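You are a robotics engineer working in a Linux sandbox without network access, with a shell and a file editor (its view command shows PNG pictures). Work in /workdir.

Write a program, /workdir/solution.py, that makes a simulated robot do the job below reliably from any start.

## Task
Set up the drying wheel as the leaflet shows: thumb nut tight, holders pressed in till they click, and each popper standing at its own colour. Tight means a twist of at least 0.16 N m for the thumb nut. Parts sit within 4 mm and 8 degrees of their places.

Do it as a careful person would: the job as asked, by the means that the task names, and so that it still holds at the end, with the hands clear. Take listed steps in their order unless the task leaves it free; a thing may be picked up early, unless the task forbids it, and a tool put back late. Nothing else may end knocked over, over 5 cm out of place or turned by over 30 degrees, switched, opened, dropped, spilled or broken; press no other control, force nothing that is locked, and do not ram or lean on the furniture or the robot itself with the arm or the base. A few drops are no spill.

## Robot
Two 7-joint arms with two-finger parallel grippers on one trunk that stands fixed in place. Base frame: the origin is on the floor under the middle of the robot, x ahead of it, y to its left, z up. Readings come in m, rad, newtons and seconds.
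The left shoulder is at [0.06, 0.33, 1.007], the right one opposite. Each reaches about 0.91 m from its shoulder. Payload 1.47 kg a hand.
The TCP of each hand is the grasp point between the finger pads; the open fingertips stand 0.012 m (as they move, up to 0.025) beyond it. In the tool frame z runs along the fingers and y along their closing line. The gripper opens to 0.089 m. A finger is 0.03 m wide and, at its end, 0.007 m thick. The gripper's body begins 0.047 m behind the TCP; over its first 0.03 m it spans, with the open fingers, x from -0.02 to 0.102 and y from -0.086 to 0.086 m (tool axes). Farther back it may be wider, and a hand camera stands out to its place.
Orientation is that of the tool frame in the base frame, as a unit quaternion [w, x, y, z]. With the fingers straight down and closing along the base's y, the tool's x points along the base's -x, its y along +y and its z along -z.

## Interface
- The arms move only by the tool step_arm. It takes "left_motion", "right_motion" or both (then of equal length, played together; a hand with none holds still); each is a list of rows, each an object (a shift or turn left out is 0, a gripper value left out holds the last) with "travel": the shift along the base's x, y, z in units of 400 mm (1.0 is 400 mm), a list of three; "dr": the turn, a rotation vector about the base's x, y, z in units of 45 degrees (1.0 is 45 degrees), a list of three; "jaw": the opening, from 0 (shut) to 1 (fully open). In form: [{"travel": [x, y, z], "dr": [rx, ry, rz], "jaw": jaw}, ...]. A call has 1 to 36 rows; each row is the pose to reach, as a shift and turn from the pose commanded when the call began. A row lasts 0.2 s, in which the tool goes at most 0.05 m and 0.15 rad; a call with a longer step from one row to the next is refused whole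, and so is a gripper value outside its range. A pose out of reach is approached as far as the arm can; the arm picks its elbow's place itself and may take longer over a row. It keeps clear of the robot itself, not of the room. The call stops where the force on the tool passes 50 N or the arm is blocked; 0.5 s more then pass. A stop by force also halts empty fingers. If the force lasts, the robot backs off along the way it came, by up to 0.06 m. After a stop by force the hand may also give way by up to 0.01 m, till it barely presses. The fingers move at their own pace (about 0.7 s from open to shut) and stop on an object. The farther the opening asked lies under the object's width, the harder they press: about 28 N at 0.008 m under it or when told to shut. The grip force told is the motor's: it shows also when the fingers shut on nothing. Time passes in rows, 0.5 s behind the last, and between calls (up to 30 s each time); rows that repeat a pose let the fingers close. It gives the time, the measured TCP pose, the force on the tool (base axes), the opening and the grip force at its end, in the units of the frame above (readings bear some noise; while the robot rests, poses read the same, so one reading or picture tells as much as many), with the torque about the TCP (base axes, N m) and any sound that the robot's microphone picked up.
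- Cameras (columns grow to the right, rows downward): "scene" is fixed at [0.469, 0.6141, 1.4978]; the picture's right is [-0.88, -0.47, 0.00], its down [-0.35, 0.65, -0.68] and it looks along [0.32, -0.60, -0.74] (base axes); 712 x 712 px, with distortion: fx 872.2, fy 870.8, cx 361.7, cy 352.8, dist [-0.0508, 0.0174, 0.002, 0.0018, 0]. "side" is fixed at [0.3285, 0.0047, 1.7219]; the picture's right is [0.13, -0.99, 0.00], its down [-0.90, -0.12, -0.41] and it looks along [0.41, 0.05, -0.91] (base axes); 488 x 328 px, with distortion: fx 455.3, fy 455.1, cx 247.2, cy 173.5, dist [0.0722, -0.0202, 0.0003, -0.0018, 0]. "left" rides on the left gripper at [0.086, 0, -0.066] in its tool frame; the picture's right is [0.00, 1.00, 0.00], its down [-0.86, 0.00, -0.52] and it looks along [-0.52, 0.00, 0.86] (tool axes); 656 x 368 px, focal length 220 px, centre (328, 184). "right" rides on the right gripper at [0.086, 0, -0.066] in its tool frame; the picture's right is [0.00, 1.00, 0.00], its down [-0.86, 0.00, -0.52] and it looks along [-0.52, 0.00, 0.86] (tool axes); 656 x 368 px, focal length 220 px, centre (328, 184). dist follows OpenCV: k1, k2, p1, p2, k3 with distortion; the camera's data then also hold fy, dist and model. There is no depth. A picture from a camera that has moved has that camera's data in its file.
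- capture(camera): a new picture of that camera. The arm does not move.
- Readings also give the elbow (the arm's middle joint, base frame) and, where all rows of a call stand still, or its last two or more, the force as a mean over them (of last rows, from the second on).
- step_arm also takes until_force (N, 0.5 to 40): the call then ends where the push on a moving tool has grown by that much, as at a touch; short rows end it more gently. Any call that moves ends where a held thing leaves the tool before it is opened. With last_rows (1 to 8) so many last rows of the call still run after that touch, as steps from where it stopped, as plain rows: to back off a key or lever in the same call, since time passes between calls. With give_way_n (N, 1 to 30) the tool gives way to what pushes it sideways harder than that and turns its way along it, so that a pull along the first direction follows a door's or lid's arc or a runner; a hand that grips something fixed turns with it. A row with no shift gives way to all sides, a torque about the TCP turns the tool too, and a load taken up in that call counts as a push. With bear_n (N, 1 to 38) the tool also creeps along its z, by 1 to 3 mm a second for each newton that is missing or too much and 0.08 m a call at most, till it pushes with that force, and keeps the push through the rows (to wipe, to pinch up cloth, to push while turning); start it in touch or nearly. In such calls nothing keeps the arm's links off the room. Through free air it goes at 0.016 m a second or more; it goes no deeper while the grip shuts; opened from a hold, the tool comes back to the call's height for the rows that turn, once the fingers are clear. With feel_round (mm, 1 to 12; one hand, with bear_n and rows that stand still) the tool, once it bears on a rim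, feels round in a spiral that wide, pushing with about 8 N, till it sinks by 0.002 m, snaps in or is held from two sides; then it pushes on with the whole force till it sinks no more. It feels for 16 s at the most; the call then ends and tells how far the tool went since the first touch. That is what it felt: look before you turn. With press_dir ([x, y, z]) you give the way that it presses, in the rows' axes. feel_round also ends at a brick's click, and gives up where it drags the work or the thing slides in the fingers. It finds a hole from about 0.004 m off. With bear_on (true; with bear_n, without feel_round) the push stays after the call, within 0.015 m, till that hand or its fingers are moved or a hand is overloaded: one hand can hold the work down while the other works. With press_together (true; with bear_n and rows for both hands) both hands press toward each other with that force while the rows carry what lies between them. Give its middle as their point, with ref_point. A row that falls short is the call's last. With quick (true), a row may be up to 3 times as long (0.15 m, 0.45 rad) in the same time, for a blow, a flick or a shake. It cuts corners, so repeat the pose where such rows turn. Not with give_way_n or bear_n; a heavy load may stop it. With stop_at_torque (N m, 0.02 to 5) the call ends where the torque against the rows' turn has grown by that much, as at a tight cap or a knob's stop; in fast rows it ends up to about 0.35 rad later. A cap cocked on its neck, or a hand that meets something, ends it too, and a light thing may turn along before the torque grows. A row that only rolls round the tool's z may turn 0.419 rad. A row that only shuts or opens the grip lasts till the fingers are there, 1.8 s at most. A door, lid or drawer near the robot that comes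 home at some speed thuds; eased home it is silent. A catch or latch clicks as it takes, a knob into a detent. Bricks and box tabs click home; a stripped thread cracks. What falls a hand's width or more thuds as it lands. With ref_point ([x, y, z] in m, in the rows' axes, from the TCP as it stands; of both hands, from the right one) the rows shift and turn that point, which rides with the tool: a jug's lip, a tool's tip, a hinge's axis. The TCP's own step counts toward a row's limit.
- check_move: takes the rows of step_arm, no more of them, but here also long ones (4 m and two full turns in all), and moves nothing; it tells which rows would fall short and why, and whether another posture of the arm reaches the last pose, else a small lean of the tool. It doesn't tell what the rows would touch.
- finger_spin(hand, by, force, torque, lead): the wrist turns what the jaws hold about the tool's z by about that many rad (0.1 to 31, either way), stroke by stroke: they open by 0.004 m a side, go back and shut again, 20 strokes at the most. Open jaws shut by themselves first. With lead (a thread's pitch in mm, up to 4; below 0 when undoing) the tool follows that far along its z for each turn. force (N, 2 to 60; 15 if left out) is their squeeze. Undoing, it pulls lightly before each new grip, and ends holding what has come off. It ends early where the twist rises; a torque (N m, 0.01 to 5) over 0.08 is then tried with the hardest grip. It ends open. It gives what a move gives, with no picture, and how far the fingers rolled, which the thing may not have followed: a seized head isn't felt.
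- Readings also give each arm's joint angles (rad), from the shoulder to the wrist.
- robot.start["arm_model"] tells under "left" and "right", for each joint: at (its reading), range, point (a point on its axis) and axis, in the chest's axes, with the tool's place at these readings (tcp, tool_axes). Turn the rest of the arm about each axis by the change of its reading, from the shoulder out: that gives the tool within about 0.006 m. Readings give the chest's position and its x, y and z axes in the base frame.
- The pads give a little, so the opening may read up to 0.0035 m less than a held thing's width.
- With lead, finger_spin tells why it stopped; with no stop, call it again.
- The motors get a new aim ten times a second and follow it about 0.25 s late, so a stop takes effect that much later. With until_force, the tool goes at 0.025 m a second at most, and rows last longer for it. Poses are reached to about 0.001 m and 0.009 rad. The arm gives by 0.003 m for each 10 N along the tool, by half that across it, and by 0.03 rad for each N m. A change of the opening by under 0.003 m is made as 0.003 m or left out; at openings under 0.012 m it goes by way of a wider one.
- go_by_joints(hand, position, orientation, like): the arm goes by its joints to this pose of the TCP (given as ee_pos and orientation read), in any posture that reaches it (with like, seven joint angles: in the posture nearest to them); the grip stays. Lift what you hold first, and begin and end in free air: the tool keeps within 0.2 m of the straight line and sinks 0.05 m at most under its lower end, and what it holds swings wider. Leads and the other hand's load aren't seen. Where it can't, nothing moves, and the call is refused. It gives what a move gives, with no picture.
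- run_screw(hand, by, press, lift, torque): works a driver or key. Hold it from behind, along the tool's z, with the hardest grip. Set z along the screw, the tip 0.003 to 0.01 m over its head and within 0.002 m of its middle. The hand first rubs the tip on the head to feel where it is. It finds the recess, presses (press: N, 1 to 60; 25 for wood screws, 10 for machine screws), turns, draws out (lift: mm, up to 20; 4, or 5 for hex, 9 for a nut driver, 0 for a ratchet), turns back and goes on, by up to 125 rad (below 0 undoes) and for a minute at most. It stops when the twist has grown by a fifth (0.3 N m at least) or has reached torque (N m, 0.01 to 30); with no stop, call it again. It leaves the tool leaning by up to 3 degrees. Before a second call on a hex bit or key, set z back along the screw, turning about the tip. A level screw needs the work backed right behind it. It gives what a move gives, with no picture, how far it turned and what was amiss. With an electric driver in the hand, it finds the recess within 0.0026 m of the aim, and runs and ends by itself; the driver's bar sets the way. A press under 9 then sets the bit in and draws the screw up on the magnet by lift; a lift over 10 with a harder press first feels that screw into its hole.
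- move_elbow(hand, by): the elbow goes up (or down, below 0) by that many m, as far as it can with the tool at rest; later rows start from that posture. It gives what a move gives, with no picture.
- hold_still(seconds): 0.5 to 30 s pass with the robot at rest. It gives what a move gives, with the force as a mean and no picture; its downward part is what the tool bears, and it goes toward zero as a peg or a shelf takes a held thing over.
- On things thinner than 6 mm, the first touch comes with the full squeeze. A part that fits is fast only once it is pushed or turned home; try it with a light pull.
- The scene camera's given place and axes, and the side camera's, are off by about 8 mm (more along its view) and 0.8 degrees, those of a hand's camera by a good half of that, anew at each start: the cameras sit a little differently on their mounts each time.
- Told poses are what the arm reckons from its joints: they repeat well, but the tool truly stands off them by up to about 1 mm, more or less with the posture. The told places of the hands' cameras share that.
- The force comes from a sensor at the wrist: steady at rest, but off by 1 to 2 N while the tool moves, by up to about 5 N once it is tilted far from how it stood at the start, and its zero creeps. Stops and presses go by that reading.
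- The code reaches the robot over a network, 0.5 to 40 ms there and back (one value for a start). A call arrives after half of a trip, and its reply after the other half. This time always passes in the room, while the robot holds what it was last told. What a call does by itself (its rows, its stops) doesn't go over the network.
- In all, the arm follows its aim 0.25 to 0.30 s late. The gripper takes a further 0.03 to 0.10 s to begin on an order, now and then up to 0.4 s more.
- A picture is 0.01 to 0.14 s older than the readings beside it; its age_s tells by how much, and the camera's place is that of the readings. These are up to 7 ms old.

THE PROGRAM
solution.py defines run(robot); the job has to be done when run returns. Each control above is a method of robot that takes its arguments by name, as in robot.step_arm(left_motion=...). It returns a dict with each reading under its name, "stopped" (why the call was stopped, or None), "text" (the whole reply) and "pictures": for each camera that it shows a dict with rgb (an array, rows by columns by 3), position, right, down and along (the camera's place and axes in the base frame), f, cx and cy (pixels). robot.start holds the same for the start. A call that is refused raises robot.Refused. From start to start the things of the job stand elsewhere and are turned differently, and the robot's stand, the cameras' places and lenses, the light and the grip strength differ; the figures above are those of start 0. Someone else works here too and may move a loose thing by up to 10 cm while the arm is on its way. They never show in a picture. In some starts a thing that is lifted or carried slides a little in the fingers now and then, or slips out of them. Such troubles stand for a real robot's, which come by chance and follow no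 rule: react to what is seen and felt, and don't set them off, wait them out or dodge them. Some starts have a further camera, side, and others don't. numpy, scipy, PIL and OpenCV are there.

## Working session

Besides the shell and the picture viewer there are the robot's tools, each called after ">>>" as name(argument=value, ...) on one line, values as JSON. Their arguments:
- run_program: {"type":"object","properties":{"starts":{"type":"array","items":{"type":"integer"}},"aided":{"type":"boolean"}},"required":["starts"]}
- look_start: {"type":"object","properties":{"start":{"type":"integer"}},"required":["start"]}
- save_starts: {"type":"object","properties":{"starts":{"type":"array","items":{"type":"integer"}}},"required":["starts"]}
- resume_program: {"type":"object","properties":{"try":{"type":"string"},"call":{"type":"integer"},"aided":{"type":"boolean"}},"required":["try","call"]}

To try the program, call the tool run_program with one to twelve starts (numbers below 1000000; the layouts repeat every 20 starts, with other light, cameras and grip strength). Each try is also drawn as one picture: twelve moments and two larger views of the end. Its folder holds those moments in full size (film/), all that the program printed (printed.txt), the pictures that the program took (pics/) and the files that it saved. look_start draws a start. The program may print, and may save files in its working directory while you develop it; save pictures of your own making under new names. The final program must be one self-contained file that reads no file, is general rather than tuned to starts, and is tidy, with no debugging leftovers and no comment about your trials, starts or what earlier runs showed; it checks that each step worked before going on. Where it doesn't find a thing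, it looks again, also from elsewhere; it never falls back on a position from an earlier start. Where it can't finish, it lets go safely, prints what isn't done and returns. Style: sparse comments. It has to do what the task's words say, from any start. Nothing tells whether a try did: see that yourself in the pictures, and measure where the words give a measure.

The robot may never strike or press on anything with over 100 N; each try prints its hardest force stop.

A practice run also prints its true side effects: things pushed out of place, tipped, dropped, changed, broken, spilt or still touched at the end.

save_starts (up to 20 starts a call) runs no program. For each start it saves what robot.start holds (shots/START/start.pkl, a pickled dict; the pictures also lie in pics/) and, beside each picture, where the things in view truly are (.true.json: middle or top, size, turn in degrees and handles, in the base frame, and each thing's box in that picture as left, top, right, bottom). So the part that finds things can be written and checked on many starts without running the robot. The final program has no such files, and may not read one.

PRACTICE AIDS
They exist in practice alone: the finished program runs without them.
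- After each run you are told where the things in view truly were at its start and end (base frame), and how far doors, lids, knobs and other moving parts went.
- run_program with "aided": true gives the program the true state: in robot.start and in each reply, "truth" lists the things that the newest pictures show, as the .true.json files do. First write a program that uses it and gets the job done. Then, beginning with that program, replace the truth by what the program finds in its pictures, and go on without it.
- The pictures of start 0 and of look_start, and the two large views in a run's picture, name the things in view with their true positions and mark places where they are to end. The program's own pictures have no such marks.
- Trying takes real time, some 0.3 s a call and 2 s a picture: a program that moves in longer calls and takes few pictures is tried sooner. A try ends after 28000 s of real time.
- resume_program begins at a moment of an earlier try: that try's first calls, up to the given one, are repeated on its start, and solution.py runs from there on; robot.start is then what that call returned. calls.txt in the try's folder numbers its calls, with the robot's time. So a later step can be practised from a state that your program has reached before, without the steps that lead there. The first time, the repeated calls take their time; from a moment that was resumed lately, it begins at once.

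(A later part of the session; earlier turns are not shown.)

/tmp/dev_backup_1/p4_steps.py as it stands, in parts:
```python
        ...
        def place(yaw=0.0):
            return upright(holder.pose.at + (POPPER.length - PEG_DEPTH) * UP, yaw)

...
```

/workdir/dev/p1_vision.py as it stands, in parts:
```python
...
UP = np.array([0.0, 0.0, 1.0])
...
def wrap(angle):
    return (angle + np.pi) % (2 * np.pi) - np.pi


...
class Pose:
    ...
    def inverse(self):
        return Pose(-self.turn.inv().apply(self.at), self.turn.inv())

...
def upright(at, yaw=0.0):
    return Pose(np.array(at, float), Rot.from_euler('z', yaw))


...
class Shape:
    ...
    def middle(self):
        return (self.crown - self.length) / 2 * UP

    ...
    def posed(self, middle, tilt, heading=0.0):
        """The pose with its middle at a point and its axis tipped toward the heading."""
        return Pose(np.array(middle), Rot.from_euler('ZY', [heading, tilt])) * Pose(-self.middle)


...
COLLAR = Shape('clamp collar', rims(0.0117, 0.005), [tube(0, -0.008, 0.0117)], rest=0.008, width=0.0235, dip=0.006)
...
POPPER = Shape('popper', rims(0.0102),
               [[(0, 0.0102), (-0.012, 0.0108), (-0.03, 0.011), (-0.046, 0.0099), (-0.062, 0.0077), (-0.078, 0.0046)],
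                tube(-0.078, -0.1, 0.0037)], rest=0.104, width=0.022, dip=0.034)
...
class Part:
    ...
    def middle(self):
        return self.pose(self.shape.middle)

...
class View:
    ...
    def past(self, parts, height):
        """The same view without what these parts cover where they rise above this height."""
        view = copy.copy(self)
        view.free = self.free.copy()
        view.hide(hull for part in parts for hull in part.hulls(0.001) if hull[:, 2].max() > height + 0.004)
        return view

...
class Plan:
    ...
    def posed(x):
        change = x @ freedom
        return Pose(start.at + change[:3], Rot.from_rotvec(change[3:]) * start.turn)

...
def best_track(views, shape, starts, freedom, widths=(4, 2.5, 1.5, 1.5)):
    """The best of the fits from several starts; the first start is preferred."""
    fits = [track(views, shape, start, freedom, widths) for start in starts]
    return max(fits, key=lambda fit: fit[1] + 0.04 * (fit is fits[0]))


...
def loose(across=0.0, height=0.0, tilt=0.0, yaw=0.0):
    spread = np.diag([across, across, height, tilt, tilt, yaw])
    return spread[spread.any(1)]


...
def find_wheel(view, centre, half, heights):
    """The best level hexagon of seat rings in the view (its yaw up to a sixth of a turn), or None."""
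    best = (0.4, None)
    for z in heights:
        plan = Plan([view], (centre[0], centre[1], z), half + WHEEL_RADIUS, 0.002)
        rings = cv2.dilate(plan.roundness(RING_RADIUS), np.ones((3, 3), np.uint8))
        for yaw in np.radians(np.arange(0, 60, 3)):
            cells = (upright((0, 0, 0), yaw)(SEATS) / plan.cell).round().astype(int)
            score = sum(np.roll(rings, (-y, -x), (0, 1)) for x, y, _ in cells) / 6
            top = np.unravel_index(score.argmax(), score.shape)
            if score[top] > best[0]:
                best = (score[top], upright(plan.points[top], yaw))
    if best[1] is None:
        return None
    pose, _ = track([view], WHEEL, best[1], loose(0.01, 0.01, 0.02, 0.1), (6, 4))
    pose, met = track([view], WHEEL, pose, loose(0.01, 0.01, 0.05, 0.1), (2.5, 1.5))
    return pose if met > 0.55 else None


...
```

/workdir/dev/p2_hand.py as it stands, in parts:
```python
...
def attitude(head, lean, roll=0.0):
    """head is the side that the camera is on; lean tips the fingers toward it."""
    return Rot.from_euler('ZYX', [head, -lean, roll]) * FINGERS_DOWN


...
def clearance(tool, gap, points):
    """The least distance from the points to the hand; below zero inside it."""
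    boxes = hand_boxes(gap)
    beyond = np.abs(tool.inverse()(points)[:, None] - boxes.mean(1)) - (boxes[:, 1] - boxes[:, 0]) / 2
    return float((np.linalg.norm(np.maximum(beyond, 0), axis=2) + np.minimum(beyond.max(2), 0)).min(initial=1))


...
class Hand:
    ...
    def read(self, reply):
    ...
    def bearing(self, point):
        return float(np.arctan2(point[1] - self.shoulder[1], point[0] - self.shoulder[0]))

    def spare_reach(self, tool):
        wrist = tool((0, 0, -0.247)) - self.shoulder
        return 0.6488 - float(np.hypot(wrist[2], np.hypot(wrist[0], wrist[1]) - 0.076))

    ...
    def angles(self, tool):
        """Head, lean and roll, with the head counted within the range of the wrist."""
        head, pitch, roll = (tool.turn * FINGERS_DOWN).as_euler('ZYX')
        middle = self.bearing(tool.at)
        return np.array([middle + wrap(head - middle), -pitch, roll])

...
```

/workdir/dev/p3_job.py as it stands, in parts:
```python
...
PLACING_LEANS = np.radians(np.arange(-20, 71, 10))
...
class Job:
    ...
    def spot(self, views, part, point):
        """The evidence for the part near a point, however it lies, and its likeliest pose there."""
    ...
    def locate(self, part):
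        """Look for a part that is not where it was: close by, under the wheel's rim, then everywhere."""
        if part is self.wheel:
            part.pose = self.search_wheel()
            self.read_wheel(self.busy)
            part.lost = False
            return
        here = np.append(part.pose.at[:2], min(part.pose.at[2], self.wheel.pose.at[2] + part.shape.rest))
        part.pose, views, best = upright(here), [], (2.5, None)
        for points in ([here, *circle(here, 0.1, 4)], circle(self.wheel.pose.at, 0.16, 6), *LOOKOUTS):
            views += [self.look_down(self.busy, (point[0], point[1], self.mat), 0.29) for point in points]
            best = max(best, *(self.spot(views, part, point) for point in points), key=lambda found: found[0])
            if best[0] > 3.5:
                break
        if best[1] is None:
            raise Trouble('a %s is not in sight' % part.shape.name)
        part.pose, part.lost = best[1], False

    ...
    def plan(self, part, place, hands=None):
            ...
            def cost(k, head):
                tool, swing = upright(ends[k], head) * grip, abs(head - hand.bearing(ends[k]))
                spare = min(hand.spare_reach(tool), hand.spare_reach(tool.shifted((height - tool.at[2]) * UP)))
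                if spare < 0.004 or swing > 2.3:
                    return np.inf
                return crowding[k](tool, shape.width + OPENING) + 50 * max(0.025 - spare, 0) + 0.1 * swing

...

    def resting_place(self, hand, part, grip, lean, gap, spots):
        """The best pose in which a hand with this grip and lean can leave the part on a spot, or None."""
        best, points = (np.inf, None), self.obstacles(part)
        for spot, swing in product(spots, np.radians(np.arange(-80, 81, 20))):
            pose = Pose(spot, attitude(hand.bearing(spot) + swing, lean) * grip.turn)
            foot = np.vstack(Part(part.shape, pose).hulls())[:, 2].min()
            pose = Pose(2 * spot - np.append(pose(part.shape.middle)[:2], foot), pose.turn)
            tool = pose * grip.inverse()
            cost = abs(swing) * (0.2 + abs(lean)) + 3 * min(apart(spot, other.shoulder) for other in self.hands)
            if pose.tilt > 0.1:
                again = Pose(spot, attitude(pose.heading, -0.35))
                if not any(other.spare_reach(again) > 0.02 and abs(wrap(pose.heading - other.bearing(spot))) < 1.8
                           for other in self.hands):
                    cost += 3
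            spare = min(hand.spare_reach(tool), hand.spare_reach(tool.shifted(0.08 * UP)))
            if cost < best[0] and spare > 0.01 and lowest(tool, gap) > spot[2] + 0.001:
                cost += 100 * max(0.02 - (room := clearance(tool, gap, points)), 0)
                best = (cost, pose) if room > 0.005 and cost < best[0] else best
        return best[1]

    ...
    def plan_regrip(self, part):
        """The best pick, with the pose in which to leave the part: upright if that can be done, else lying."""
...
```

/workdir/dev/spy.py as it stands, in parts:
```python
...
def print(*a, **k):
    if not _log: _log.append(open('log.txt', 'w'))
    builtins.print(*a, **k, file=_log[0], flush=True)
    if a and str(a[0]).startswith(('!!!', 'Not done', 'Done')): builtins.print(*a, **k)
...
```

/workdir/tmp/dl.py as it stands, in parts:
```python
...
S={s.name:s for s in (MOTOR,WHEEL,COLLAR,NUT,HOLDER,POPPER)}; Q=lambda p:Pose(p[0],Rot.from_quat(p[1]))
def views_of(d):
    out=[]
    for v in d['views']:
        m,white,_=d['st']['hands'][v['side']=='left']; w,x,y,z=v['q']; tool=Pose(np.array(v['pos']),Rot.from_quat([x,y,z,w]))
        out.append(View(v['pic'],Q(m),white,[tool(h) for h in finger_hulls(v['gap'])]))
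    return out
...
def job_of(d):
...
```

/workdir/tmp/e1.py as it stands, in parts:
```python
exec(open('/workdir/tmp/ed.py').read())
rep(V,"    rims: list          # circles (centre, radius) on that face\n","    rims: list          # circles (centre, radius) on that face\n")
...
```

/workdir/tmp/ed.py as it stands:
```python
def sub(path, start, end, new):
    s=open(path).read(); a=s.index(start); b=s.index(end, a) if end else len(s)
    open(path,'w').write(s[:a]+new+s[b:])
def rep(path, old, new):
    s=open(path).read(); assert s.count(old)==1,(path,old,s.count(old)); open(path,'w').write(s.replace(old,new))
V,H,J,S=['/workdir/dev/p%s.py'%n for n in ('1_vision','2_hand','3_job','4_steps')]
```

>>> resume_program(try="026_start21", call=124, aided=true)

```text
start 21: the program ran to its end; ended at 1564 s after 721 calls; force stops 0; side effects: none; picture: runs/034_start21/film.png
truly, at the start (base frame, m): turner motor middle [0.676, 0.025, 0.801], turned -90.0 degrees; drying wheel middle [0.756, -0.155, 0.761], turned -150.0 degrees; clamp collar middle [0.596, -0.11, 0.753], turned -90.0 degrees; popper middle [0.741, 0.215, 0.806], turned 60.0 degrees; popper middle [0.811, 0.27, 0.806], turned 85.0 degrees; popper middle [0.741, 0.16, 0.806], turned 110.0 degrees; popper middle [0.811, 0.16, 0.806], turned 60.0 degrees; popper middle [0.811, 0.215, 0.806], turned 85.0 degrees; popper middle [0.741, 0.27, 0.806], turned 110.0 degrees; thumb nut middle [0.596, -0.185, 0.757], turned -90.0 degrees; lure holder middle [0.656, 0.27, 0.768], turned -90.0 degrees; lure holder middle [0.656, 0.215, 0.768], turned -90.0 degrees; lure holder middle [0.656, 0.16, 0.768], turned -90.0 degrees; lure holder middle [0.586, 0.27, 0.768], turned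 -90.0 degrees; lure holder middle [0.586, 0.215, 0.768], turned -90.0 degrees; lure holder middle [0.586, 0.16, 0.768], turned -90.0 degrees
truly, at the end (base frame, m): turner motor middle [0.676, 0.025, 0.801], turned -90.0 degrees; drying wheel middle [0.677, 0.025, 0.823], turned -92.0 degrees; clamp collar middle [0.676, 0.025, 0.839], turned -116.0 degrees; popper middle [0.741, 0.215, 0.806], turned 60.0 degrees; popper middle [0.811, 0.27, 0.806], turned 85.0 degrees; popper middle [0.741, 0.16, 0.806], turned 110.0 degrees; popper middle [0.811, 0.16, 0.806], turned 60.0 degrees; popper middle [0.811, 0.215, 0.806], turned 85.0 degrees; popper middle [0.741, 0.27, 0.806], turned 110.0 degrees; thumb nut middle [0.676, 0.025, 0.851], turned -68.0 degrees; lure holder middle [0.674, -0.04, 0.826], turned -76.0 degrees; lure holder middle [0.679, 0.09, 0.826], turned -80.0 degrees; lure holder middle [0.612, -0.108, 0.758], turned 172.0 degrees; lure holder middle [0.586, 0.27, 0.768], turned -90.0 degrees; lure holder middle [0.734, 0.055, 0.826], turned 45.0 degrees; lure holder middle [0.732, -0.01, 0.826], turned -92.0 degrees
!!! practice drop of holder call 11
!!! Trouble: the holder slipped out of the fingers call 13
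!!! ok seat_holder (3,) calls 0 103
!!! practice drop of holder call 114
!!! Trouble: the holder slipped out of the fingers call 116
!!! ok seat_holder (2,) calls 103 189
!!! practice drop of holder call 200
!!! Trouble: the holder slipped out of the fingers call 202
!!! Trouble: the holder could not be gripped call 371
!!! Trouble: the holder could not be gripped call 532
!!! ok seat_holder (4,) calls 189 583
!!! practice drop of holder call 594
!!! Trouble: the holder slipped out of the fingers call 596
!!! ok seat_holder (1,) calls 583 718
```

```bash
cd /workdir; cut -c1-230 runs/034_start21/log.txt | head -150
```

```text
=== seat_holder 3 call 0
PLAN holder [586.7, 214.2, 783.0] -> [733.4, 55.7, 841.3] cost 0.78 left [12.0, -12.4, -2.2]
  #4 follow holder True met 0.65 [585.8, 214.8, 783.0] d [-0.9, 0.5, -0.0] yaw 0.0 tilt 0.0
  #8 follow holder True met 0.67 [585.5, 214.8, 782.9] d [-0.3, 0.0, -0.1] yaw 0.0 tilt 0.0
!!! practice drop of holder call 11
!!! Trouble: the holder slipped out of the fingers call 13
  TRUTH [('eel', 677, 25, 823, -92, 0), ('lar', 676, 25, 839, -117, 0), ('nut', 676, 25, 851, -68, 0), ('der', 732, 45, 828, 28, 90)]
SAVED trouble14 call 14
=== seat_holder 3 call 14
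LOCATE holder call 14
  spot 3.7 [732.2, 45.6, 829.6] tilt 96 head -65
  spot 1.1 [920.3, -25.2, 853.5] tilt 92 head -31
  spot 0.8 [546.1, 85.9, 767.8] tilt 89 head 88
  spot 4.6 [732.0, 45.3, 828.1] tilt 89 head -64
  located [732.0, 45.3, 828.1] tilt 89 head -64 call 24
    true lure holder [732.0, 45.0, 828.0] 90
REGRIP holder [732.0, 45.3, 828.1] tilt 89 head -64 | cost 1.4 right [26.3, 20.0, -1.3] gap 48.0 mid [-8.0, 0.0, 19.5] -> [611.4, -160.7, 758.4] tilt 90 head -73 [17.1, -0.0, 0.0]
  #28 follow holder True met 0.62 [739.6, 31.5, 828.0] d [1.1, -0.3, -0.3] yaw -32.8 tilt 88.7
  #38 load holder met 0.84 d(tool) [0.2, -0.1, 0.5] rot [0.2, -0.0, -1.1] gap 0.0296 ('ERR', [-0.0, -0.5, -0.6], 92)
  #40 r 416.9 {'until_force': 3} [0.6195, -0.1581, 0.7772] F [-0.1, 0.2, 0.7] M [0.0, -0.06, -0.01] gap 0.0296 TOUCH 12 
  lower -> -1.1
REGRIP holder [611.4, -160.7, 758.4] tilt 90 head -73 | cost 2.9 right [-72.9, -20.0, 0.0] gap 36.0 mid [-3.8, 0.0, 23.7] -> [611.4, -160.7, 764.3] tilt 0 head 99 [17.1, 70.0, 0.0]
  #46 follow holder True met 0.82 [616.7, -174.1, 757.1] d [0.9, 0.9, -1.3] yaw 16.9 tilt 89.9
  #57 load holder met 0.80 d(tool) [-0.5, -0.1, 0.3] rot [-0.0, 0.2, -0.1] gap 0.0177 ('ERR', [1.2, -0.6, 0.1], 0)
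  #60 r 457.3 {'until_force': 3} [0.5918, -0.1679, 0.7758] F [-0.2, 0.0, 0.4] M [-0.03, -0.01, 0.08] gap 0.0177 TOUCH 14 
  lower -> -0.9
PLAN holder [611.4, -160.7, 779.3] -> [733.4, 55.7, 841.3] cost 1.31 left [12.0, -41.7, -2.2]
  #67 follow holder True met 0.67 [610.9, -161.5, 779.3] d [-0.5, -0.8, -0.1] yaw 17.1 tilt 0.0
  #71 follow holder True met 0.73 [610.6, -161.3, 779.1] d [-0.4, 0.3, -0.2] yaw 17.1 tilt 0.0
  #77 load holder met 0.71 d(tool) [-0.7, -0.2, 0.5] rot [-0.2, 0.8, -0.1] gap 0.0179 ('ERR', [-0.8, -0.0, -0.8], 1)
  #77 follow wheel True met 1.00 [676.2, 25.1, 819.6] d [0.1, 0.1, 0.2] yaw 178.4 tilt 0.1
  #80 l 490.4 {'until_force': 3} [0.7311, 0.0559, 0.8574] F [-0.1, -0.2, 0.3] M [0.0, -0.06, 0.03] gap 0.0179 TOUCH 8 
  lower -> 5.4
  #87 l 498.5 {} [0.7309, 0.0556, 0.8493] F [2.7, -1.6, 14.6] M [0.0, -0.19, 0.08] gap 0.0179  ['heard: snap']
  #91 follow wheel True met 1.00 [676.1, 24.8, 819.6] d [-0.1, -0.2, 0.1] yaw 178.5 tilt 0.1
  #94 l 507.7 {'until_force': 3} [0.7434, 0.0551, 0.8676] F [-0.1, -0.3, 0.2] M [0.03, -0.02, 0.02] gap 0.006 TOUCH 11 
SAVED seat_holder3 call 103
!!! ok seat_holder (3,) calls 0 103
=== seat_holder 2 call 103
PLAN holder [586.9, 159.2, 783.1] -> [731.5, -9.1, 841.7] cost 1.00 left [16.0, 2.0, -26.8]
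  #107 follow holder True met 0.76 [585.6, 159.9, 783.0] d [-1.3, 0.8, -0.1] yaw 0.0 tilt 0.0
  #111 follow holder True met 0.79 [585.7, 160.0, 782.9] d [0.0, 0.1, -0.1] yaw 0.0 tilt 0.0
!!! practice drop of holder call 114
!!! Trouble: the holder slipped out of the fingers call 116
  TRUTH [('eel', 676, 25, 823, -92, 0), ('lar', 676, 25, 839, -117, 0), ('nut', 676, 25, 851, -68, 0), ('der', 733, 56, 826, 46, 0), ('der', 709, 19, 834, -117, 0)]
SAVED trouble117 call 117
=== seat_holder 2 call 117
LOCATE holder call 117
  spot 4.6 [709.1, 18.6, 834.1] tilt 0 head -5
  spot 1.9 [912.1, -90.0, 836.1] tilt 176 head -91
  spot 4.6 [709.1, 18.6, 834.1] tilt 0 head -5
  spot 4.6 [709.1, 18.6, 834.1] tilt 0 head -5
  located [709.1, 18.6, 834.1] tilt 0 head -5 call 127
    true lure holder [709.0, 19.0, 834.0] 0
PLAN holder [709.2, 18.6, 849.1] -> [731.5, -9.1, 841.7] cost inf () []
REGRIP holder [709.1, 18.6, 834.1] tilt 0 head -5 | cost 1.1 left [-14.6, 9.8, -0.0] gap 36.0 mid [-8.7, 0.0, 12.9] -> [611.4, -160.7, 764.4] tilt 0 head 173 [-41.7, 10.0, 0.0]
  #130 follow holder True met 0.92 [709.0, 18.8, 848.9] d [-0.1, 0.2, -0.2] yaw 1.9 tilt 0.1
  #141 load holder met 0.69 d(tool) [-0.7, -0.1, 0.6] rot [-0.0, -0.4, 0.0] gap 0.0177 ('ERR', [-1.4, 1.0, -0.6], 0)
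  #144 l 603.5 {'until_force': 3} [0.6173, -0.1652, 0.7782] F [0.0, -0.5, 0.0] M [0.04, -0.02, 0.02] gap 0.0177 TOUCH 14 
  lower -> -1.2
PLAN holder [611.4, -160.7, 779.4] -> [731.5, -9.1, 841.7] cost 1.20 left [16.0, -81.7, -26.8]
  #150 follow holder True met 0.77 [612.9, -161.4, 779.5] d [1.5, -0.8, 0.0] yaw -41.7 tilt 0.0
  #154 follow holder True met 0.82 [612.7, -161.4, 779.3] d [-0.1, 0.1, -0.2] yaw -41.7 tilt 0.0
  #160 load holder met 0.85 d(tool) [-1.0, -0.1, 1.1] rot [-0.1, 0.6, -0.0] gap 0.0169 ('ERR', [-0.5, 0.2, -1.0], 0)
  #160 follow wheel True met 0.98 [675.8, 24.9, 819.7] d [-0.3, 0.0, 0.1] yaw 178.2 tilt 0.1
  #163 l 631.3 {'until_force': 3} [0.7269, -0.0081, 0.8586] F [-0.4, -0.2, 0.1] M [0.0, -0.11, 0.03] gap 0.0169 TOUCH 8 
  lower -> 5.0
  #171 l 640.6 {} [0.7269, -0.008, 0.8508] F [1.0, -1.1, 17.4] M [-0.01, -0.2, 0.05] gap 0.0169  ['heard: snap']
  #176 follow wheel True met 1.00 [676.2, 25.3, 819.4] d [0.4, 0.4, -0.3] yaw 178.8 tilt 0.1
  #179 l 651.4 {'until_force': 3} [0.7392, -0.0121, 0.8686] F [0.0, 0.0, 0.8] M [0.0, -0.03, 0.02] gap 0.006 TOUCH 12 
SAVED seat_holder2 call 189
!!! ok seat_holder (2,) calls 103 189
=== seat_holder 4 call 189
PLAN holder [656.9, 159.5, 783.0] -> [677.5, 90.3, 841.3] cost 0.12 left [0.0, -56.0, -51.2]
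  #193 follow holder True met 0.81 [655.8, 159.8, 782.8] d [-1.1, 0.4, -0.1] yaw 0.0 tilt 0.0
  #197 follow holder True met 0.83 [655.5, 160.8, 782.7] d [-0.3, 1.0, -0.2] yaw 0.0 tilt 0.0
!!! practice drop of holder call 200
  #201 l 681.7 {} [0.6778, 0.0887, 0.9019] F [-0.1, -0.4, -0.7] M [0.03, -0.02, 0.02] gap 0.0299  ['heard: thud']
!!! Trouble: the holder slipped out of the fingers call 202
  TRUTH [('eel', 676, 25, 823, -91, 0), ('lar', 676, 25, 839, -117, 0), ('nut', 676, 25, 851, -68, 0), ('der', 733, 57, 826, 46, 0), ('der', 732, -8, 826, -91, 0)]
SAVED trouble203 call 203
=== seat_holder 4 call 203
LOCATE holder call 203
  spot 5.4 [646.7, 178.3, 769.5] tilt 90 head 111
  spot 1.1 [878.9, 12.8, 853.0] tilt 90 head -103
  spot 5.4 [646.7, 178.3, 769.5] tilt 90 head 111
  spot 5.4 [646.7, 178.3, 769.5] tilt 90 head 111
  located [646.7, 178.3, 769.5] tilt 90 head 111 call 213
    true lure holder [647.0, 178.0, 770.0] 90
REGRIP holder [646.7, 178.3, 769.5] tilt 90 head 111 | cost 1.4 left [-68.9, -0.2, 0.0] gap 36.0 mid [4.0, 0.0, 17.2] -> [611.4, -110.7, 758.3] tilt 90 head 81 [-98.6, -0.0, 0.0]
  #216 follow holder True met 0.76 [641.0, 192.7, 769.3] d [-0.3, 0.4, -0.3] yaw 26.6 tilt 89.9
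  #227 load holder met 0.57 d(tool) [0.2, -0.1, 0.2] rot [-0.0, 5.3, 0.7] gap 0.0177 ('ERR', [-0.1, -0.1, 0.7], 90)
  #230 l 750.1 {'until_force': 3} [0.6122, -0.1081, 0.7756] F [0.6, -0.6, 0.4] M [0.05, 0.06, 0.02] gap 0.0177 TOUCH 12 
  lower -> 1.0
REGRIP holder [611.4, -110.7, 758.3] tilt 90 head 81 | cost 0.7 left [-98.6, 0.0, 0.0] gap 36.0 mid [4.0, 0.0, 17.4] -> [611.4, -110.7, 758.3] tilt 90 head 81 [-98.6, -0.0, 0.0]
  #236 follow holder True met 0.69 [614.2, -95.0, 758.6] d [0.6, 0.9, 0.3] yaw 74.3 tilt 90.3
  #247 load holder met 0.64 d(tool) [0.5, -0.0, 0.5] rot [-0.0, 6.3, 0.6] gap 0.0177 ('ERR', [-0.8, -1.5, 2.7], 89)
  #250 l 782.3 {'until_force': 3} [0.6116, -0.1079, 0.7772] F [0.2, -0.1, 0.0] M [0.01, 0.04, 0.03] gap 0.0177 TOUCH 11 
  lower -> 2.3
REGRIP holder [611.4, -110.7, 758.3] tilt 90 head 81 | cost 0.7 left [-98.6, 0.0, 0.0] gap 36.0 mid [4.0, 0.0, 17.4] -> [611.4, -110.7, 758.3] tilt 90 head 81 [-98.6, -0.0, 0.0]
  #256 follow holder True met 0.77 [613.8, -93.3, 758.3] d [0.1, 2.5, 0.0] yaw 69.1 tilt 90.2
  #266 load holder met 0.66 d(tool) [-0.4, 0.0, 1.4] rot [-0.0, 3.6, 0.6] gap 0.0177 ('ERR', [-0.9, 0.3, 0.3], 90)
  #269 l 813.8 {'until_force': 3} [0.6118, -0.1086, 0.7767] F [0.2, -0.3, -0.2] M [0.02, 0.01, 0.02] gap 0.0177 TOUCH 12 
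  lower -> 0.5
REGRIP holder [611.4, -110.7, 758.3] tilt 90 head 81 | cost 0.7 left [-98.6, 0.0, 0.0] gap 36.0 mid [4.0, 0.0, 17.4] -> [611.4, -110.7, 758.3] tilt 90 head 81 [-98.6, -0.0, 0.0]
  #275 follow holder True met 0.71 [613.8, -96.4, 758.3] d [0.2, -0.6, 0.0] yaw 73.3 tilt 90.3
  #286 load holder met 0.69 d(tool) [-0.2, 0.1, 1.2] rot [-0.0, 3.1, 0.7] gap 0.0177 ('ERR', [-0.9, 0.2, 0.5], 90)
  #289 l 846.7 {'until_force': 3} [0.6115, -0.108, 0.7764] F [-0.1, -0.2, 0.0] M [0.01, -0.01, 0.02] gap 0.0177 TOUCH 13 
  lower -> 0.2
REGRIP holder [611.4, -110.7, 758.3] tilt 90 head 81 | cost 0.7 left [-98.6, 0.0, 0.0] gap 36.0 mid [4.0, 0.0, 17.4] -> [611.4, -110.7, 758.3] tilt 90 head 81 [-98.6, -0.0, 0.0]
  #295 follow holder True met 0.73 [613.1, -95.7, 758.2] d [-0.5, 0.2, -0.1] yaw 53.2 tilt 90.1
  #306 load holder met 0.64 d(tool) [0.6, 0.1, 1.1] rot [-0.0, 6.7, 0.3] gap 0.0177 ('ERR', [-0.3, -0.6, 1.5], 90)
  #309 l 879.6 {'until_force': 3} [0.612, -0.1085, 0.7775] F [0.4, -0.1, -0.2] M [0.01, 0.08, 0.03] gap 0.0177 TOUCH 12 
  lower -> 2.0
REGRIP holder [611.4, -110.7, 758.3] tilt 90 head 81 | cost 0.7 left [-98.6, 0.0, 0.0] gap 36.0 mid [4.0, 0.0, 17.4] -> [611.4, -110.7, 758.3] tilt 90 head 81 [-98.6, -0.0, 0.0]
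  #315 follow holder True met 0.69 [613.7, -94.3, 758.4] d [0.1, 1.6, 0.1] yaw 77.1 tilt 90.3
  #326 load holder met 0.61 d(tool) [0.4, -0.1, 0.1] rot [-0.0, 6.5, 0.3] gap 0.0177 ('ERR', [-0.6, -1.9, 1.8], 90)
  #329 l 912.8 {'until_force': 3} [0.6122, -0.1085, 0.7769] F [-0.1, -0.3, -0.2] M [0.01, -0.02, 0.02] gap 0.0177 TOUCH 11 
  lower -> 2.6
REGRIP holder [611.4, -110.7, 758.3] tilt 90 head 81 | cost 0.7 left [-98.6, 0.0, 0.0] gap 36.0 mid [4.0, 0.0, 17.4] -> [611.4, -110.7, 758.3] tilt 90 head 81 [-98.6, -0.0, 0.0]
  #335 follow holder True met 0.63 [614.4, -93.7, 758.9] d [0.7, 2.2, 0.6] yaw 79.2 tilt 90.6
  #346 load holder met 0.64 d(tool) [0.7, 0.0, 1.2] rot [-0.0, 6.3, 0.6] gap 0.0177 ('ERR', [-0.9, -1.6, 2.1], 89)
  #349 l 947.2 {'until_force': 3} [0.6119, -0.1087, 0.7779] F [0.6, -0.7, -0.4] M [0.07, 0.05, 0.03] gap 0.0177 TOUCH 11 
  lower -> 2.4
REGRIP holder [611.4, -110.7, 758.3] tilt 90 head 81 | cost 0.7 left [-98.6, 0.0, 0.0] gap 36.0 mid [4.0, 0.0, 17.4] -> [611.4, -110.7, 758.3] tilt 90 head 81 [-98.6, -0.0, 0.0]
  #355 follow holder True met 0.69 [614.1, -93.7, 758.8] d [0.5, 2.1, 0.6] yaw 77.7 tilt 90.6
  #366 load holder met 0.62 d(tool) [0.8, -0.1, 0.6] rot [-0.0, 6.2, 0.3] gap 0.0177 ('ERR', [-0.5, -0.9, 2.1], 90)
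  #369 l 979.6 {'until_force': 3} [0.6119, -0.1075, 0.7774] F [0.3, -0.3, -0.6] M [0.04, 0.05, 0.03] gap 0.0177 TOUCH 11 
  lower -> 2.4
!!! Trouble: the holder could not be gripped call 371
  TRUTH [('eel', 676, 25, 823, -91, 0), ('lar', 676, 25, 839, -117, 0), ('nut', 676, 25, 851, -68, 0), ('der', 612, -108, 758, 172, 90), ('der', 733, 57, 826, 46, 0), ('der', 732, -8, 826, -91, 0)]
SAVED trouble372 call 372
=== seat_holder 4 call 372
REGRIP holder [611.4, -110.7, 758.3] tilt 90 head 81 | cost 0.7 left [-98.6, 0.0, 0.0] gap 36.0 mid [4.0, 0.0, 17.4] -> [611.4, -110.7, 758.3] tilt 90 head 81 [-98.6, -0.0, 0.0]
  #376 follow holder True met 0.69 [613.9, -94.1, 758.9] d [0.3, 1.8, 0.6] yaw 79.0 tilt 90.8
  #387 load holder met 0.69 d(tool) [0.0, 0.0, 1.0] rot [-0.0, 5.7, 0.4] gap 0.0177 ('ERR', [-0.8, -1.6, 1.8], 89)
  #390 l 1012.7 {'until_force': 3} [0.6114, -0.109, 0.7775] F [0.2, -0.2, -0.5] M [0.03, 0.04, 0.03] gap 0.0177 TOUCH 11 
  lower -> 2.2
REGRIP holder [611.4, -110.7, 758.3] tilt 90 head 81 | cost 0.7 left [-98.6, 0.0, 0.0] gap 36.0 mid [4.0, 0.0, 17.4] -> [611.4, -110.7, 758.3] tilt 90 head 81 [-98.6, -0.0, 0.0]
  #396 follow holder True met 0.71 [613.5, -93.7, 758.3] d [-0.2, 2.1, 0.0] yaw 65.1 tilt 90.2
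  #407 load holder met 0.68 d(tool) [0.6, -0.2, 1.5] rot [-0.0, 5.7, 0.3] gap 0.0177 ('ERR', [-0.2, -0.7, 1.5], 90)
  #410 l 1045.5 {'until_force': 3} [0.6115, -0.1083, 0.7773] F [0.2, -0.3, -0.5] M [0.04, 0.05, 0.03] gap 0.0177 TOUCH 11 
  lower -> 1.3
REGRIP holder [611.4, -110.7, 758.3] tilt 90 head 81 | cost 0.7 left [-98.6, 0.0, 0.0] gap 36.0 mid [4.0, 0.0, 17.4] -> [611.4, -110.7, 758.3] tilt 90 head 81 [-98.6, -0.0, 0.0]
  #416 follow holder True met 0.74 [613.3, -95.1, 758.5] d [-0.3, 0.7, 0.3] yaw 75.6 tilt 90.3
  #427 load holder met 0.55 d(tool) [0.3, 0.2, 0.6] rot [-0.0, 6.9, 0.5] gap 0.0177 ('ERR', [-0.8, -1.8, 2.3], 89)
  #430 l 1079.6 {'until_force': 3} [0.6117, -0.1087, 0.7773] F [0.0, -0.8, -0.5] M [0.11, 0.0, 0.02] gap 0.0177 TOUCH 10 
  lower -> 2.6
REGRIP holder [611.4, -110.7, 758.3] tilt 90 head 81 | cost 0.7 left [-98.6, 0.0, 0.0] gap 36.0 mid [4.0, 0.0, 17.4] -> [611.4, -110.7, 758.3] tilt 90 head 81 [-98.6, -0.0, 0.0]
  #436 follow holder True met 0.74 [613.8, -93.5, 758.9] d [0.2, 2.4, 0.6] yaw 79.2 tilt 90.5
```

View /workdir/runs/034_start21/film.png

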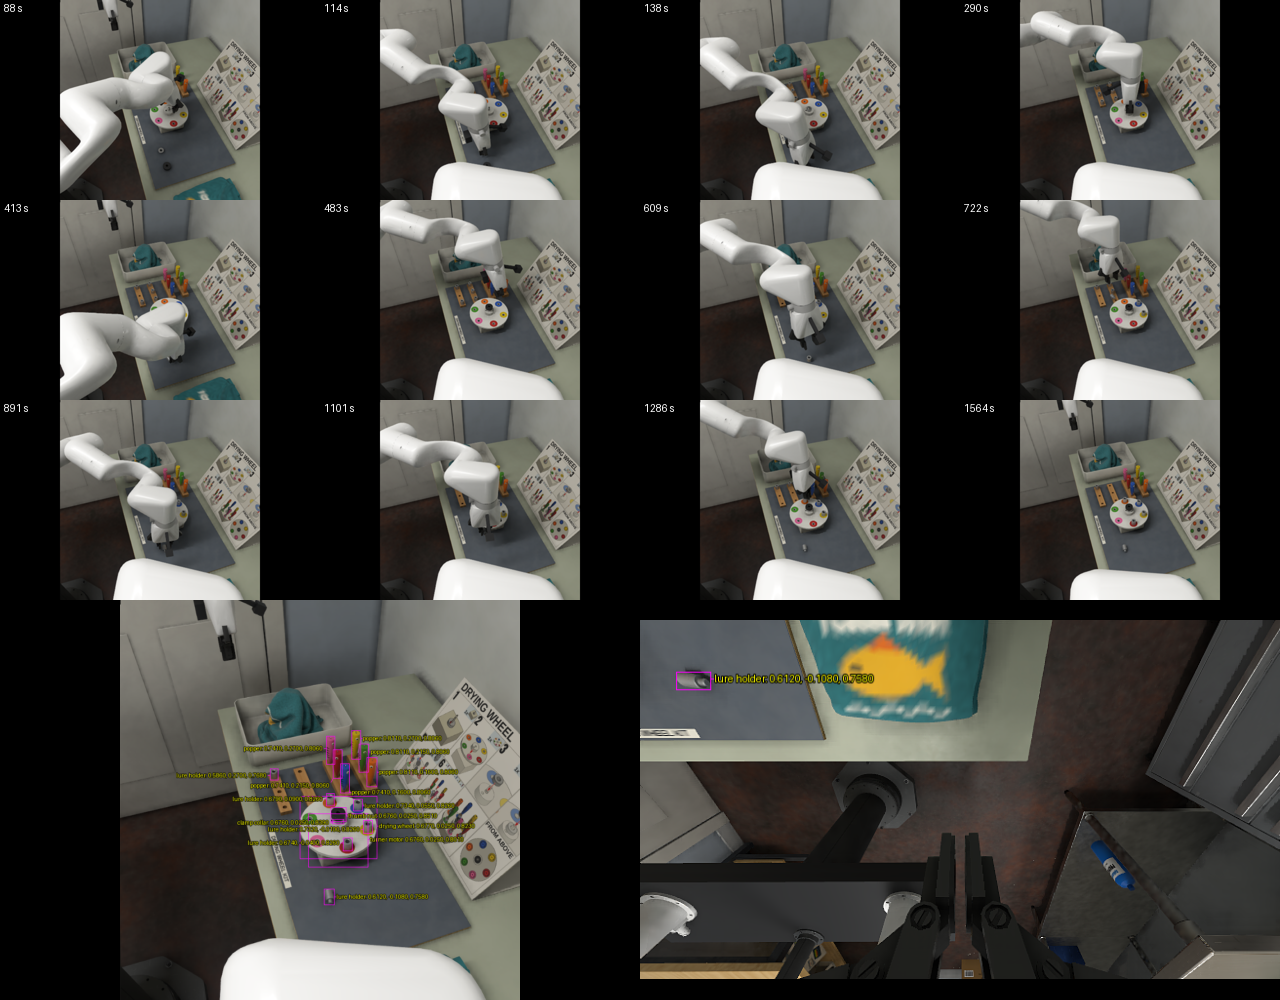

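```bash
cd /workdir; cut -c1-230 runs/034_start21/log.txt | awk '/call 532/{f=1} f' | grep -v "follow wheel" | head -70; tail -3 runs/034_start21/calls.txt; ls -la --time-style=full-iso runs/034_start21/*.job | awk '{print $7,$9}' | sort
```

```text
!!! Trouble: the holder could not be gripped call 532
  TRUTH [('eel', 676, 25, 823, -91, 0), ('lar', 676, 25, 839, -117, 0), ('nut', 676, 25, 851, -68, 0), ('der', 612, -108, 758, 172, 90), ('der', 733, 57, 826, 46, 0), ('der', 732, -8, 826, -91, 0)]
SAVED trouble533 call 533
=== seat_holder 4 call 533
PLAN holder [656.7, 214.5, 782.9] -> [677.5, 90.3, 841.3] cost 0.14 left [0.0, -61.0, -51.2]
  #537 follow holder True met 0.80 [655.7, 215.1, 783.0] d [-1.0, 0.7, 0.1] yaw 0.0 tilt 0.0
  #541 follow holder True met 0.84 [655.8, 215.2, 782.8] d [0.1, 0.1, -0.2] yaw 0.0 tilt 0.0
  #547 load holder met 0.83 d(tool) [-0.3, -0.3, 0.0] rot [-0.1, 0.8, 0.0] gap 0.0179 ('ERR', [-0.6, 0.0, -0.3], 0)
  #550 l 1271.3 {'until_force': 3} [0.6774, 0.0902, 0.8545] F [0.5, -0.7, 0.2] M [0.08, 0.05, 0.02] gap 0.0179 TOUCH 7 
  lower -> 6.1
  #564 l 1288.2 {'until_force': 3} [0.6844, 0.0815, 0.8715] F [-0.2, -0.7, 0.7] M [0.05, 0.01, 0.04] gap 0.0057 TOUCH 8 
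  #573 l 1298.7 {} [0.6841, 0.0824, 0.8652] F [-0.6, -2.1, 26.3] M [0.17, 0.17, 0.04] gap 0.0047  ['heard: snap']
SAVED seat_holder4 call 583
!!! ok seat_holder (4,) calls 189 583
=== seat_holder 1 call 583
PLAN holder [656.5, 269.4, 782.4] -> [672.9, -40.8, 841.9] cost 0.76 left [8.0, -75.8, -51.2]
  #587 follow holder True met 0.67 [655.9, 270.4, 782.5] d [-0.6, 1.0, 0.1] yaw 0.0 tilt 0.0
  #591 follow holder True met 0.74 [655.8, 270.4, 782.7] d [-0.1, 0.0, 0.2] yaw 0.0 tilt 0.0
!!! practice drop of holder call 594
  #595 l 1330.9 {} [0.666, 0.0789, 0.9114] F [-0.4, 0.2, -0.6] M [-0.04, -0.04, 0.02] gap 0.0296  ['heard: thud']
!!! Trouble: the holder slipped out of the fingers call 596
  TRUTH [('eel', 676, 25, 823, -93, 0), ('lar', 676, 25, 839, -117, 0), ('nut', 676, 25, 851, -68, 0), ('der', 679, 90, 826, -81, 0), ('der', 612, -108, 758, 172, 90), ('der', 734, 55, 826, 45, 0), ('der', 731, -10, 826, -92, 0)]
SAVED trouble597 call 597
=== seat_holder 1 call 597
LOCATE holder call 597
  spot 4.2 [685.7, 182.9, 763.7] tilt 94 head 1
  spot 4.2 [685.7, 182.9, 763.7] tilt 94 head 1
  spot 4.5 [685.0, 183.7, 762.0] tilt 102 head 3
  spot 0.7 [535.7, 7.4, 748.7] tilt 88 head -86
  located [685.0, 183.7, 762.0] tilt 102 head 3 call 607
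    true lure holder [684.0, 184.0, 762.0] 109
REGRIP holder [685.0, 183.7, 762.0] tilt 102 head 3 | cost 3.7 left [-4.7, 27.9, 11.1] gap 36.0 mid [-11.1, 0.0, 18.5] -> [661.4, -160.7, 758.4] tilt 90 head -19 [-19.2, 40.0, 0.0]
  #610 follow holder True met 0.79 [699.0, 184.8, 759.5] d [-0.7, 0.5, 0.5] yaw -177.8 tilt 102.1
  #613 l 1382.4 {'until_force': 4} [0.6811, 0.1792, 0.7941] F [-0.1, 0.1, 0.2] M [-0.01, -0.01, 0.05] gap 0.0359 TOUCH 6 
LOCATE holder call 617
  spot 5.3 [684.3, 183.6, 762.0] tilt 104 head 6
  spot 5.7 [684.3, 183.6, 762.1] tilt 105 head 6
  spot 5.3 [684.3, 183.6, 762.0] tilt 104 head 6
  spot 5.3 [684.4, 183.6, 762.4] tilt 103 head 6
  located [684.3, 183.6, 762.1] tilt 105 head 6 call 628
    true lure holder [684.0, 184.0, 762.0] 109
REGRIP holder [684.3, 183.6, 762.1] tilt 105 head 6 | cost 4.0 left [6.4, 35.4, 0.0] gap 36.0 mid [-18.6, 0.0, 9.0] -> [661.4, -160.7, 758.4] tilt 90 head -19 [-19.2, 50.0, 0.0]
  #631 follow holder True met 0.73 [698.8, 185.3, 758.3] d [0.1, 0.1, -0.0] yaw -173.8 tilt 104.3
  #642 load holder met 0.76 d(tool) [-0.6, 0.0, 0.0] rot [-0.1, -0.3, 0.1] gap 0.0169 ('ERR', [-0.5, -0.5, 0.3], 95)
  #645 l 1447.9 {'until_force': 3} [0.6664, -0.1629, 0.7791] F [-0.8, -0.7, 0.2] M [-0.01, -0.1, 0.14] gap 0.0164 TOUCH 12 
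  lower -> 0.3
REGRIP holder [661.4, -160.7, 758.4] tilt 90 head -19 | cost 3.8 right [-19.2, -20.0, 0.0] gap 36.0 mid [-3.8, 0.0, 23.7] -> [661.4, -160.7, 764.4] tilt 0 head 0 [35.7, 70.0, 0.0]
  #652 follow holder True met 0.82 [675.2, -167.9, 757.3] d [-0.3, -2.3, -0.9] yaw -18.5 tilt 89.6
  #663 load holder met 0.88 d(tool) [0.3, -0.2, 1.0] rot [0.0, 0.2, -0.0] gap 0.0177 ('ERR', [1.0, -1.0, -1.5], 1)
  #666 r 1491.0 {'until_force': 3} [0.6438, -0.1734, 0.7747] F [-0.4, -0.5, 0.4] M [-0.01, -0.04, 0.09] gap 0.0177 TOUCH 14 
  lower -> -1.6
PLAN holder [661.4, -160.7, 779.4] -> [672.9, -40.8, 841.9] cost 0.10 right [0.0, 55.7, 45.2]
  #672 follow holder True met 0.78 [661.6, -159.0, 779.2] d [0.2, 1.7, -0.3] yaw 35.7 tilt 0.0
  #676 follow holder True met 0.71 [661.4, -159.6, 778.5] d [-0.2, -0.6, -0.6] yaw 35.7 tilt 0.0
  #682 load holder met 0.87 d(tool) [-1.2, 0.1, 0.5] rot [-0.1, -0.5, -0.0] gap 0.0177 ('ERR', [0.3, -1.2, -0.6], 0)
  #684 load holder met 0.86 d(tool) [-0.7, 0.3, 0.6] rot [-0.1, 0.4, 0.0] gap 0.0177 ('ERR', [0.3, -1.4, -1.2], 0)
  #687 r 1520.2 {'until_force': 3} [0.6771, -0.0392, 0.8552] F [-1.0, -0.1, 0.6] M [0.01, -0.17, 0.0] gap 0.0177 TOUCH 8 
  lower -> 5.6
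  #701 r 1537.5 {'until_force': 3} [0.683, -0.0335, 0.8705] F [-1.0, 0.0, 1.0] M [-0.02, -0.16, -0.01] gap 0.0052 TOUCH 9 
  #708 r 1545.6 {} [0.6822, -0.0335, 0.8648] F [-2.5, -0.4, 22.9] M [-0.16, 0.06, 0.01] gap 0.0031  ['heard: snap']
SAVED seat_holder1 call 718
!!! ok seat_holder (1,) calls 583 718
843 1559.7 s step_arm
844 1560.6 s step_arm
845 1564.2 s step_arm
05:01:22.604018834 runs/034_start21/trouble14.job
05:06:22.976191193 runs/034_start21/seat_holder3.job
05:06:51.788396223 runs/034_start21/trouble117.job
05:10:22.265613601 runs/034_start21/seat_holder2.job
05:10:40.537872449 runs/034_start21/trouble203.job
05:15:52.143739857 runs/034_start21/trouble372.job
05:21:16.305010174 runs/034_start21/trouble533.job
05:24:08.315439039 runs/034_start21/seat_holder4.job
05:24:33.823460669 runs/034_start21/trouble597.job
05:31:22.446665694 runs/034_start21/seat_holder1.job
```

```bash
cd /workdir; cat > /tmp/e.py <<'E'
exec(open('/workdir/tmp/ed.py').read())
sub(J,"            if pose.tilt > 0.1:\n                again","            spare = min(hand.spare_reach(tool)","""            if cost < best[0] and pose.tilt > 0.1 and not self.can_stand_up(pose, points):
                cost += 3
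""")
rep(J,"    def resting_place(self","""    def can_stand_up(self, pose, points):
        \"\"\"Whether a hand can grip a part that lies so in the way that lets it be turned upright.\"\"\"
        tool = Pose(pose.at + 0.012 * UP, attitude(pose.heading, PLACING_LEANS[0]))
        return any(hand.spare_reach(tool) > 0.03 and abs(wrap(pose.heading - hand.bearing(tool.at))) < 2.2
                   for hand in self.hands) and clearance(tool, 0.045, points) > 0.012

    def resting_place(self""")
sub(J,"            best = max(best, *(self.spot(views","        if best[1] is None:","""            for point in points:
                if best[0] < 3.5:
                    best = max(best, self.spot(views, part, point), key=lambda found: found[0])
            if best[0] >= 3.5:
                break
""")
E
python3 /tmp/e.py; cat > tmp/t45.py <<'E'
exec(open('/workdir/tmp/dl.py').read())
# follow the regrip chain until the part is upright
for i,d in enumerate(D):
    if len(sys.argv)>1 and str(i) not in sys.argv[1:]: continue
    t=d['truth'][0]; c=np.array(t['centre']); sh=S[d['shape']]
    if c[2]<0.5: continue
    job=job_of(d); vs=[v.past(job.parts,c[2]-0.01) for v in views_of(d)]
    if 20<t['tilt']<160: q,met=best_track(vs,sh,[sh.posed(c,np.radians(t['tilt']),h) for h in np.radians(np.arange(0,360,10))],loose(0.001,0.001,0.05,0.1))
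    elif sh is COLLAR: q=sh.posed(c+(0,0,0.0077),np.pi/2,0.3)
    else: q=sh.posed(c,np.pi,0.3)
    part=Part(sh,q); job.parts.append(part); t0=time.time()
    s='%d %s %s tilt %.0f head %.0f: '%(i,sh.name,c*1000,np.degrees(q.tilt),np.degrees(q.heading))
    for k in range(4):
        try: (_,hand,tool,grip,width,gap),place=job.plan_regrip(part)
        except Trouble as e: s+=str(e); break
        s+='\n      %s pick %s w %.0f -> %s tilt %.0f head %.0f tool %s'%(hand.side,np.degrees(hand.angles(tool)).round(),width*1e3,(place(sh.middle)*1000).round(),np.degrees(place.tilt),np.degrees(place.heading),np.degrees(hand.angles(place*grip.inverse())).round())
        part.pose=place; job.busy=hand
        if place.tilt<0.1: break
        part.pose=sh.posed(np.append(part.middle[:2],job.mat+sh.radius),np.pi/2-0.06*(sh is POPPER),place.heading)
    print(s,'%.0fs'%(time.time()-t0),flush=True)
E
(python3 tmp/t45.py 0 2 6 8 9 10 > /tmp/a.txt &) ; python3 tmp/t45.py 13 17 19 21 22 24 25; sleep 20; cat /tmp/a.txt
```

```text
13 holder [650. 180. 770.] tilt 89 head -79: 
      left pick [-79.   1.  -0.] w 18 -> [ 611. -111.  758.] tilt 90 head -119 tool [-119.    0.   -0.]
      right pick [-119.  -20.    0.] w 18 -> [ 611. -161.  764.] tilt 0 head 9 tool [17. 70.  0.] 4s
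17 thumb nut [ 630. -101.  757.] tilt 180 head 17: 
      right pick [-73. -10.   0.] w 32 -> [ 610. -160.  767.] tilt 100 head 17 tool [17. 70. -0.]
      right pick [ 17. -20.   0.] w 32 -> [ 610. -160.  758.] tilt 0 head 0 tool [17. 70.  0.] 13s
19 holder [633. 123. 758.] tilt 92 head -174: 
      left pick [-84.  10.   2.] w 30 -> [ 610. -110.  758.] tilt 90 head -69 tool [21. -0.  0.]
      right pick [-69. -20.  -0.] w 18 -> [ 610. -160.  765.] tilt 0 head 0 tool [17. 70.  0.] 4s
21 holder [609. 135. 758.] tilt 94 head 16: 
      left pick [-74.  10.  -4.] w 30 -> [ 610. -110.  758.] tilt 90 head -29 tool [-119.   -0.    0.]
      right pick [-29. -20.  -0.] w 18 -> [ 610. -160.  765.] tilt 0 head 0 tool [17. 70.  0.] 4s
22 holder [620. 170. 758.] tilt 90 head -130: 
      left pick [50.  0.  0.] w 18 -> [ 610. -110.  758.] tilt 90 head 101 tool [-79.  -0.   0.]
      left pick [11. 10. -0.] w 30 -> [ 610. -110.  758.] tilt 90 head -9 tool [-99.  -0.   0.]
      right pick [ -9. -20.   0.] w 18 -> [ 610. -160.  765.] tilt 0 head 0 tool [17. 70.  0.] 6s
24 popper [742. -27. 759.] tilt 85 head -101: 
      right pick [-101.  -35.    0.] w 22 -> [619.  58. 876.] tilt 0 head 0 tool [35. 50.  0.] 1s
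25 popper [784. 144. 759.] tilt 87 head -77: 
      left pick [-77.   3.  10.] w 22 -> [ 610. -135.  762.] tilt 80 head -40 tool [-40.  10.   0.]
      right pick [-40. -17.   0.] w 22 -> [619.  58. 876.] tilt 0 head -163 tool [35. 70.  0.] 3s
0 holder [735.  68. 828.] tilt 93 head -19: 
      right pick [69. 30.  3.] w 30 -> [ 611. -160.  759.] tilt 90 head -73 tool [17. -0.  0.]
      right pick [-73. -20.   0.] w 18 -> [ 611. -160.  765.] tilt 0 head 1 tool [17. 70.  0.] 3s
2 holder [610. 214. 764.] tilt 180 head 17: 
      left pick [ 17. -10.   0.] w 18 -> [ 611. -160.  762.] tilt 100 head -42 tool [-42.  70.  -0.]
      right pick [-42. -20.   0.] w 18 -> [ 611. -160.  765.] tilt 0 head 1 tool [17. 70.  0.] 14s
6 popper [811. 102. 765.] tilt 98 head -89: 
      left pick [-96.  32.  12.] w 22 -> [ 611. -160.  761.] tilt 90 head -42 tool [-42.  40.  -0.]
      right pick [-42. -17.  -0.] w 22 -> [621.  59. 877.] tilt 0 head 44 tool [35. 70. -0.] 2s
8 clamp collar [ 597. -142.  753.] tilt 90 head 17: 
      right pick [ 17. -10.   0.] w 24 -> [ 661. -161.  761.] tilt 90 head -24 tool [-24. -10.   0.]
      right pick [-24.  -0.   0.] w 24 -> [ 661. -161.  761.] tilt 90 head -24 tool [-24.  -0.   0.]
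      right pick [-24.  -0.   0.] w 24 -> [ 661. -161.  761.] tilt 90 head -24 tool [-24.  -0.   0.]
      right pick [-24.  -0.   0.] w 24 -> [ 661. -161.  761.] tilt 90 head -24 tool [-24.  -0.   0.] 10s
9 thumb nut [ 613. -118.  757.] tilt 180 head 17: 
      right pick [-53. -10.   0.] w 32 -> [ 611. -161.  766.] tilt 100 head 17 tool [17. 70.  0.]
      right pick [ 17. -20.   0.] w 32 -> [ 611. -161.  757.] tilt 0 head 9 tool [17. 70.  0.] 16s
10 holder [690. 116. 764.] tilt 180 head 17: 
      left pick [117. -20.   0.] w 18 -> [ 611. -161.  758.] tilt 90 head -42 tool [-42.  70.   0.]
      right pick [-42. -20.   0.] w 18 -> [ 611. -161.  764.] tilt 0 head 9 tool [17. 70.  0.] 10s
```

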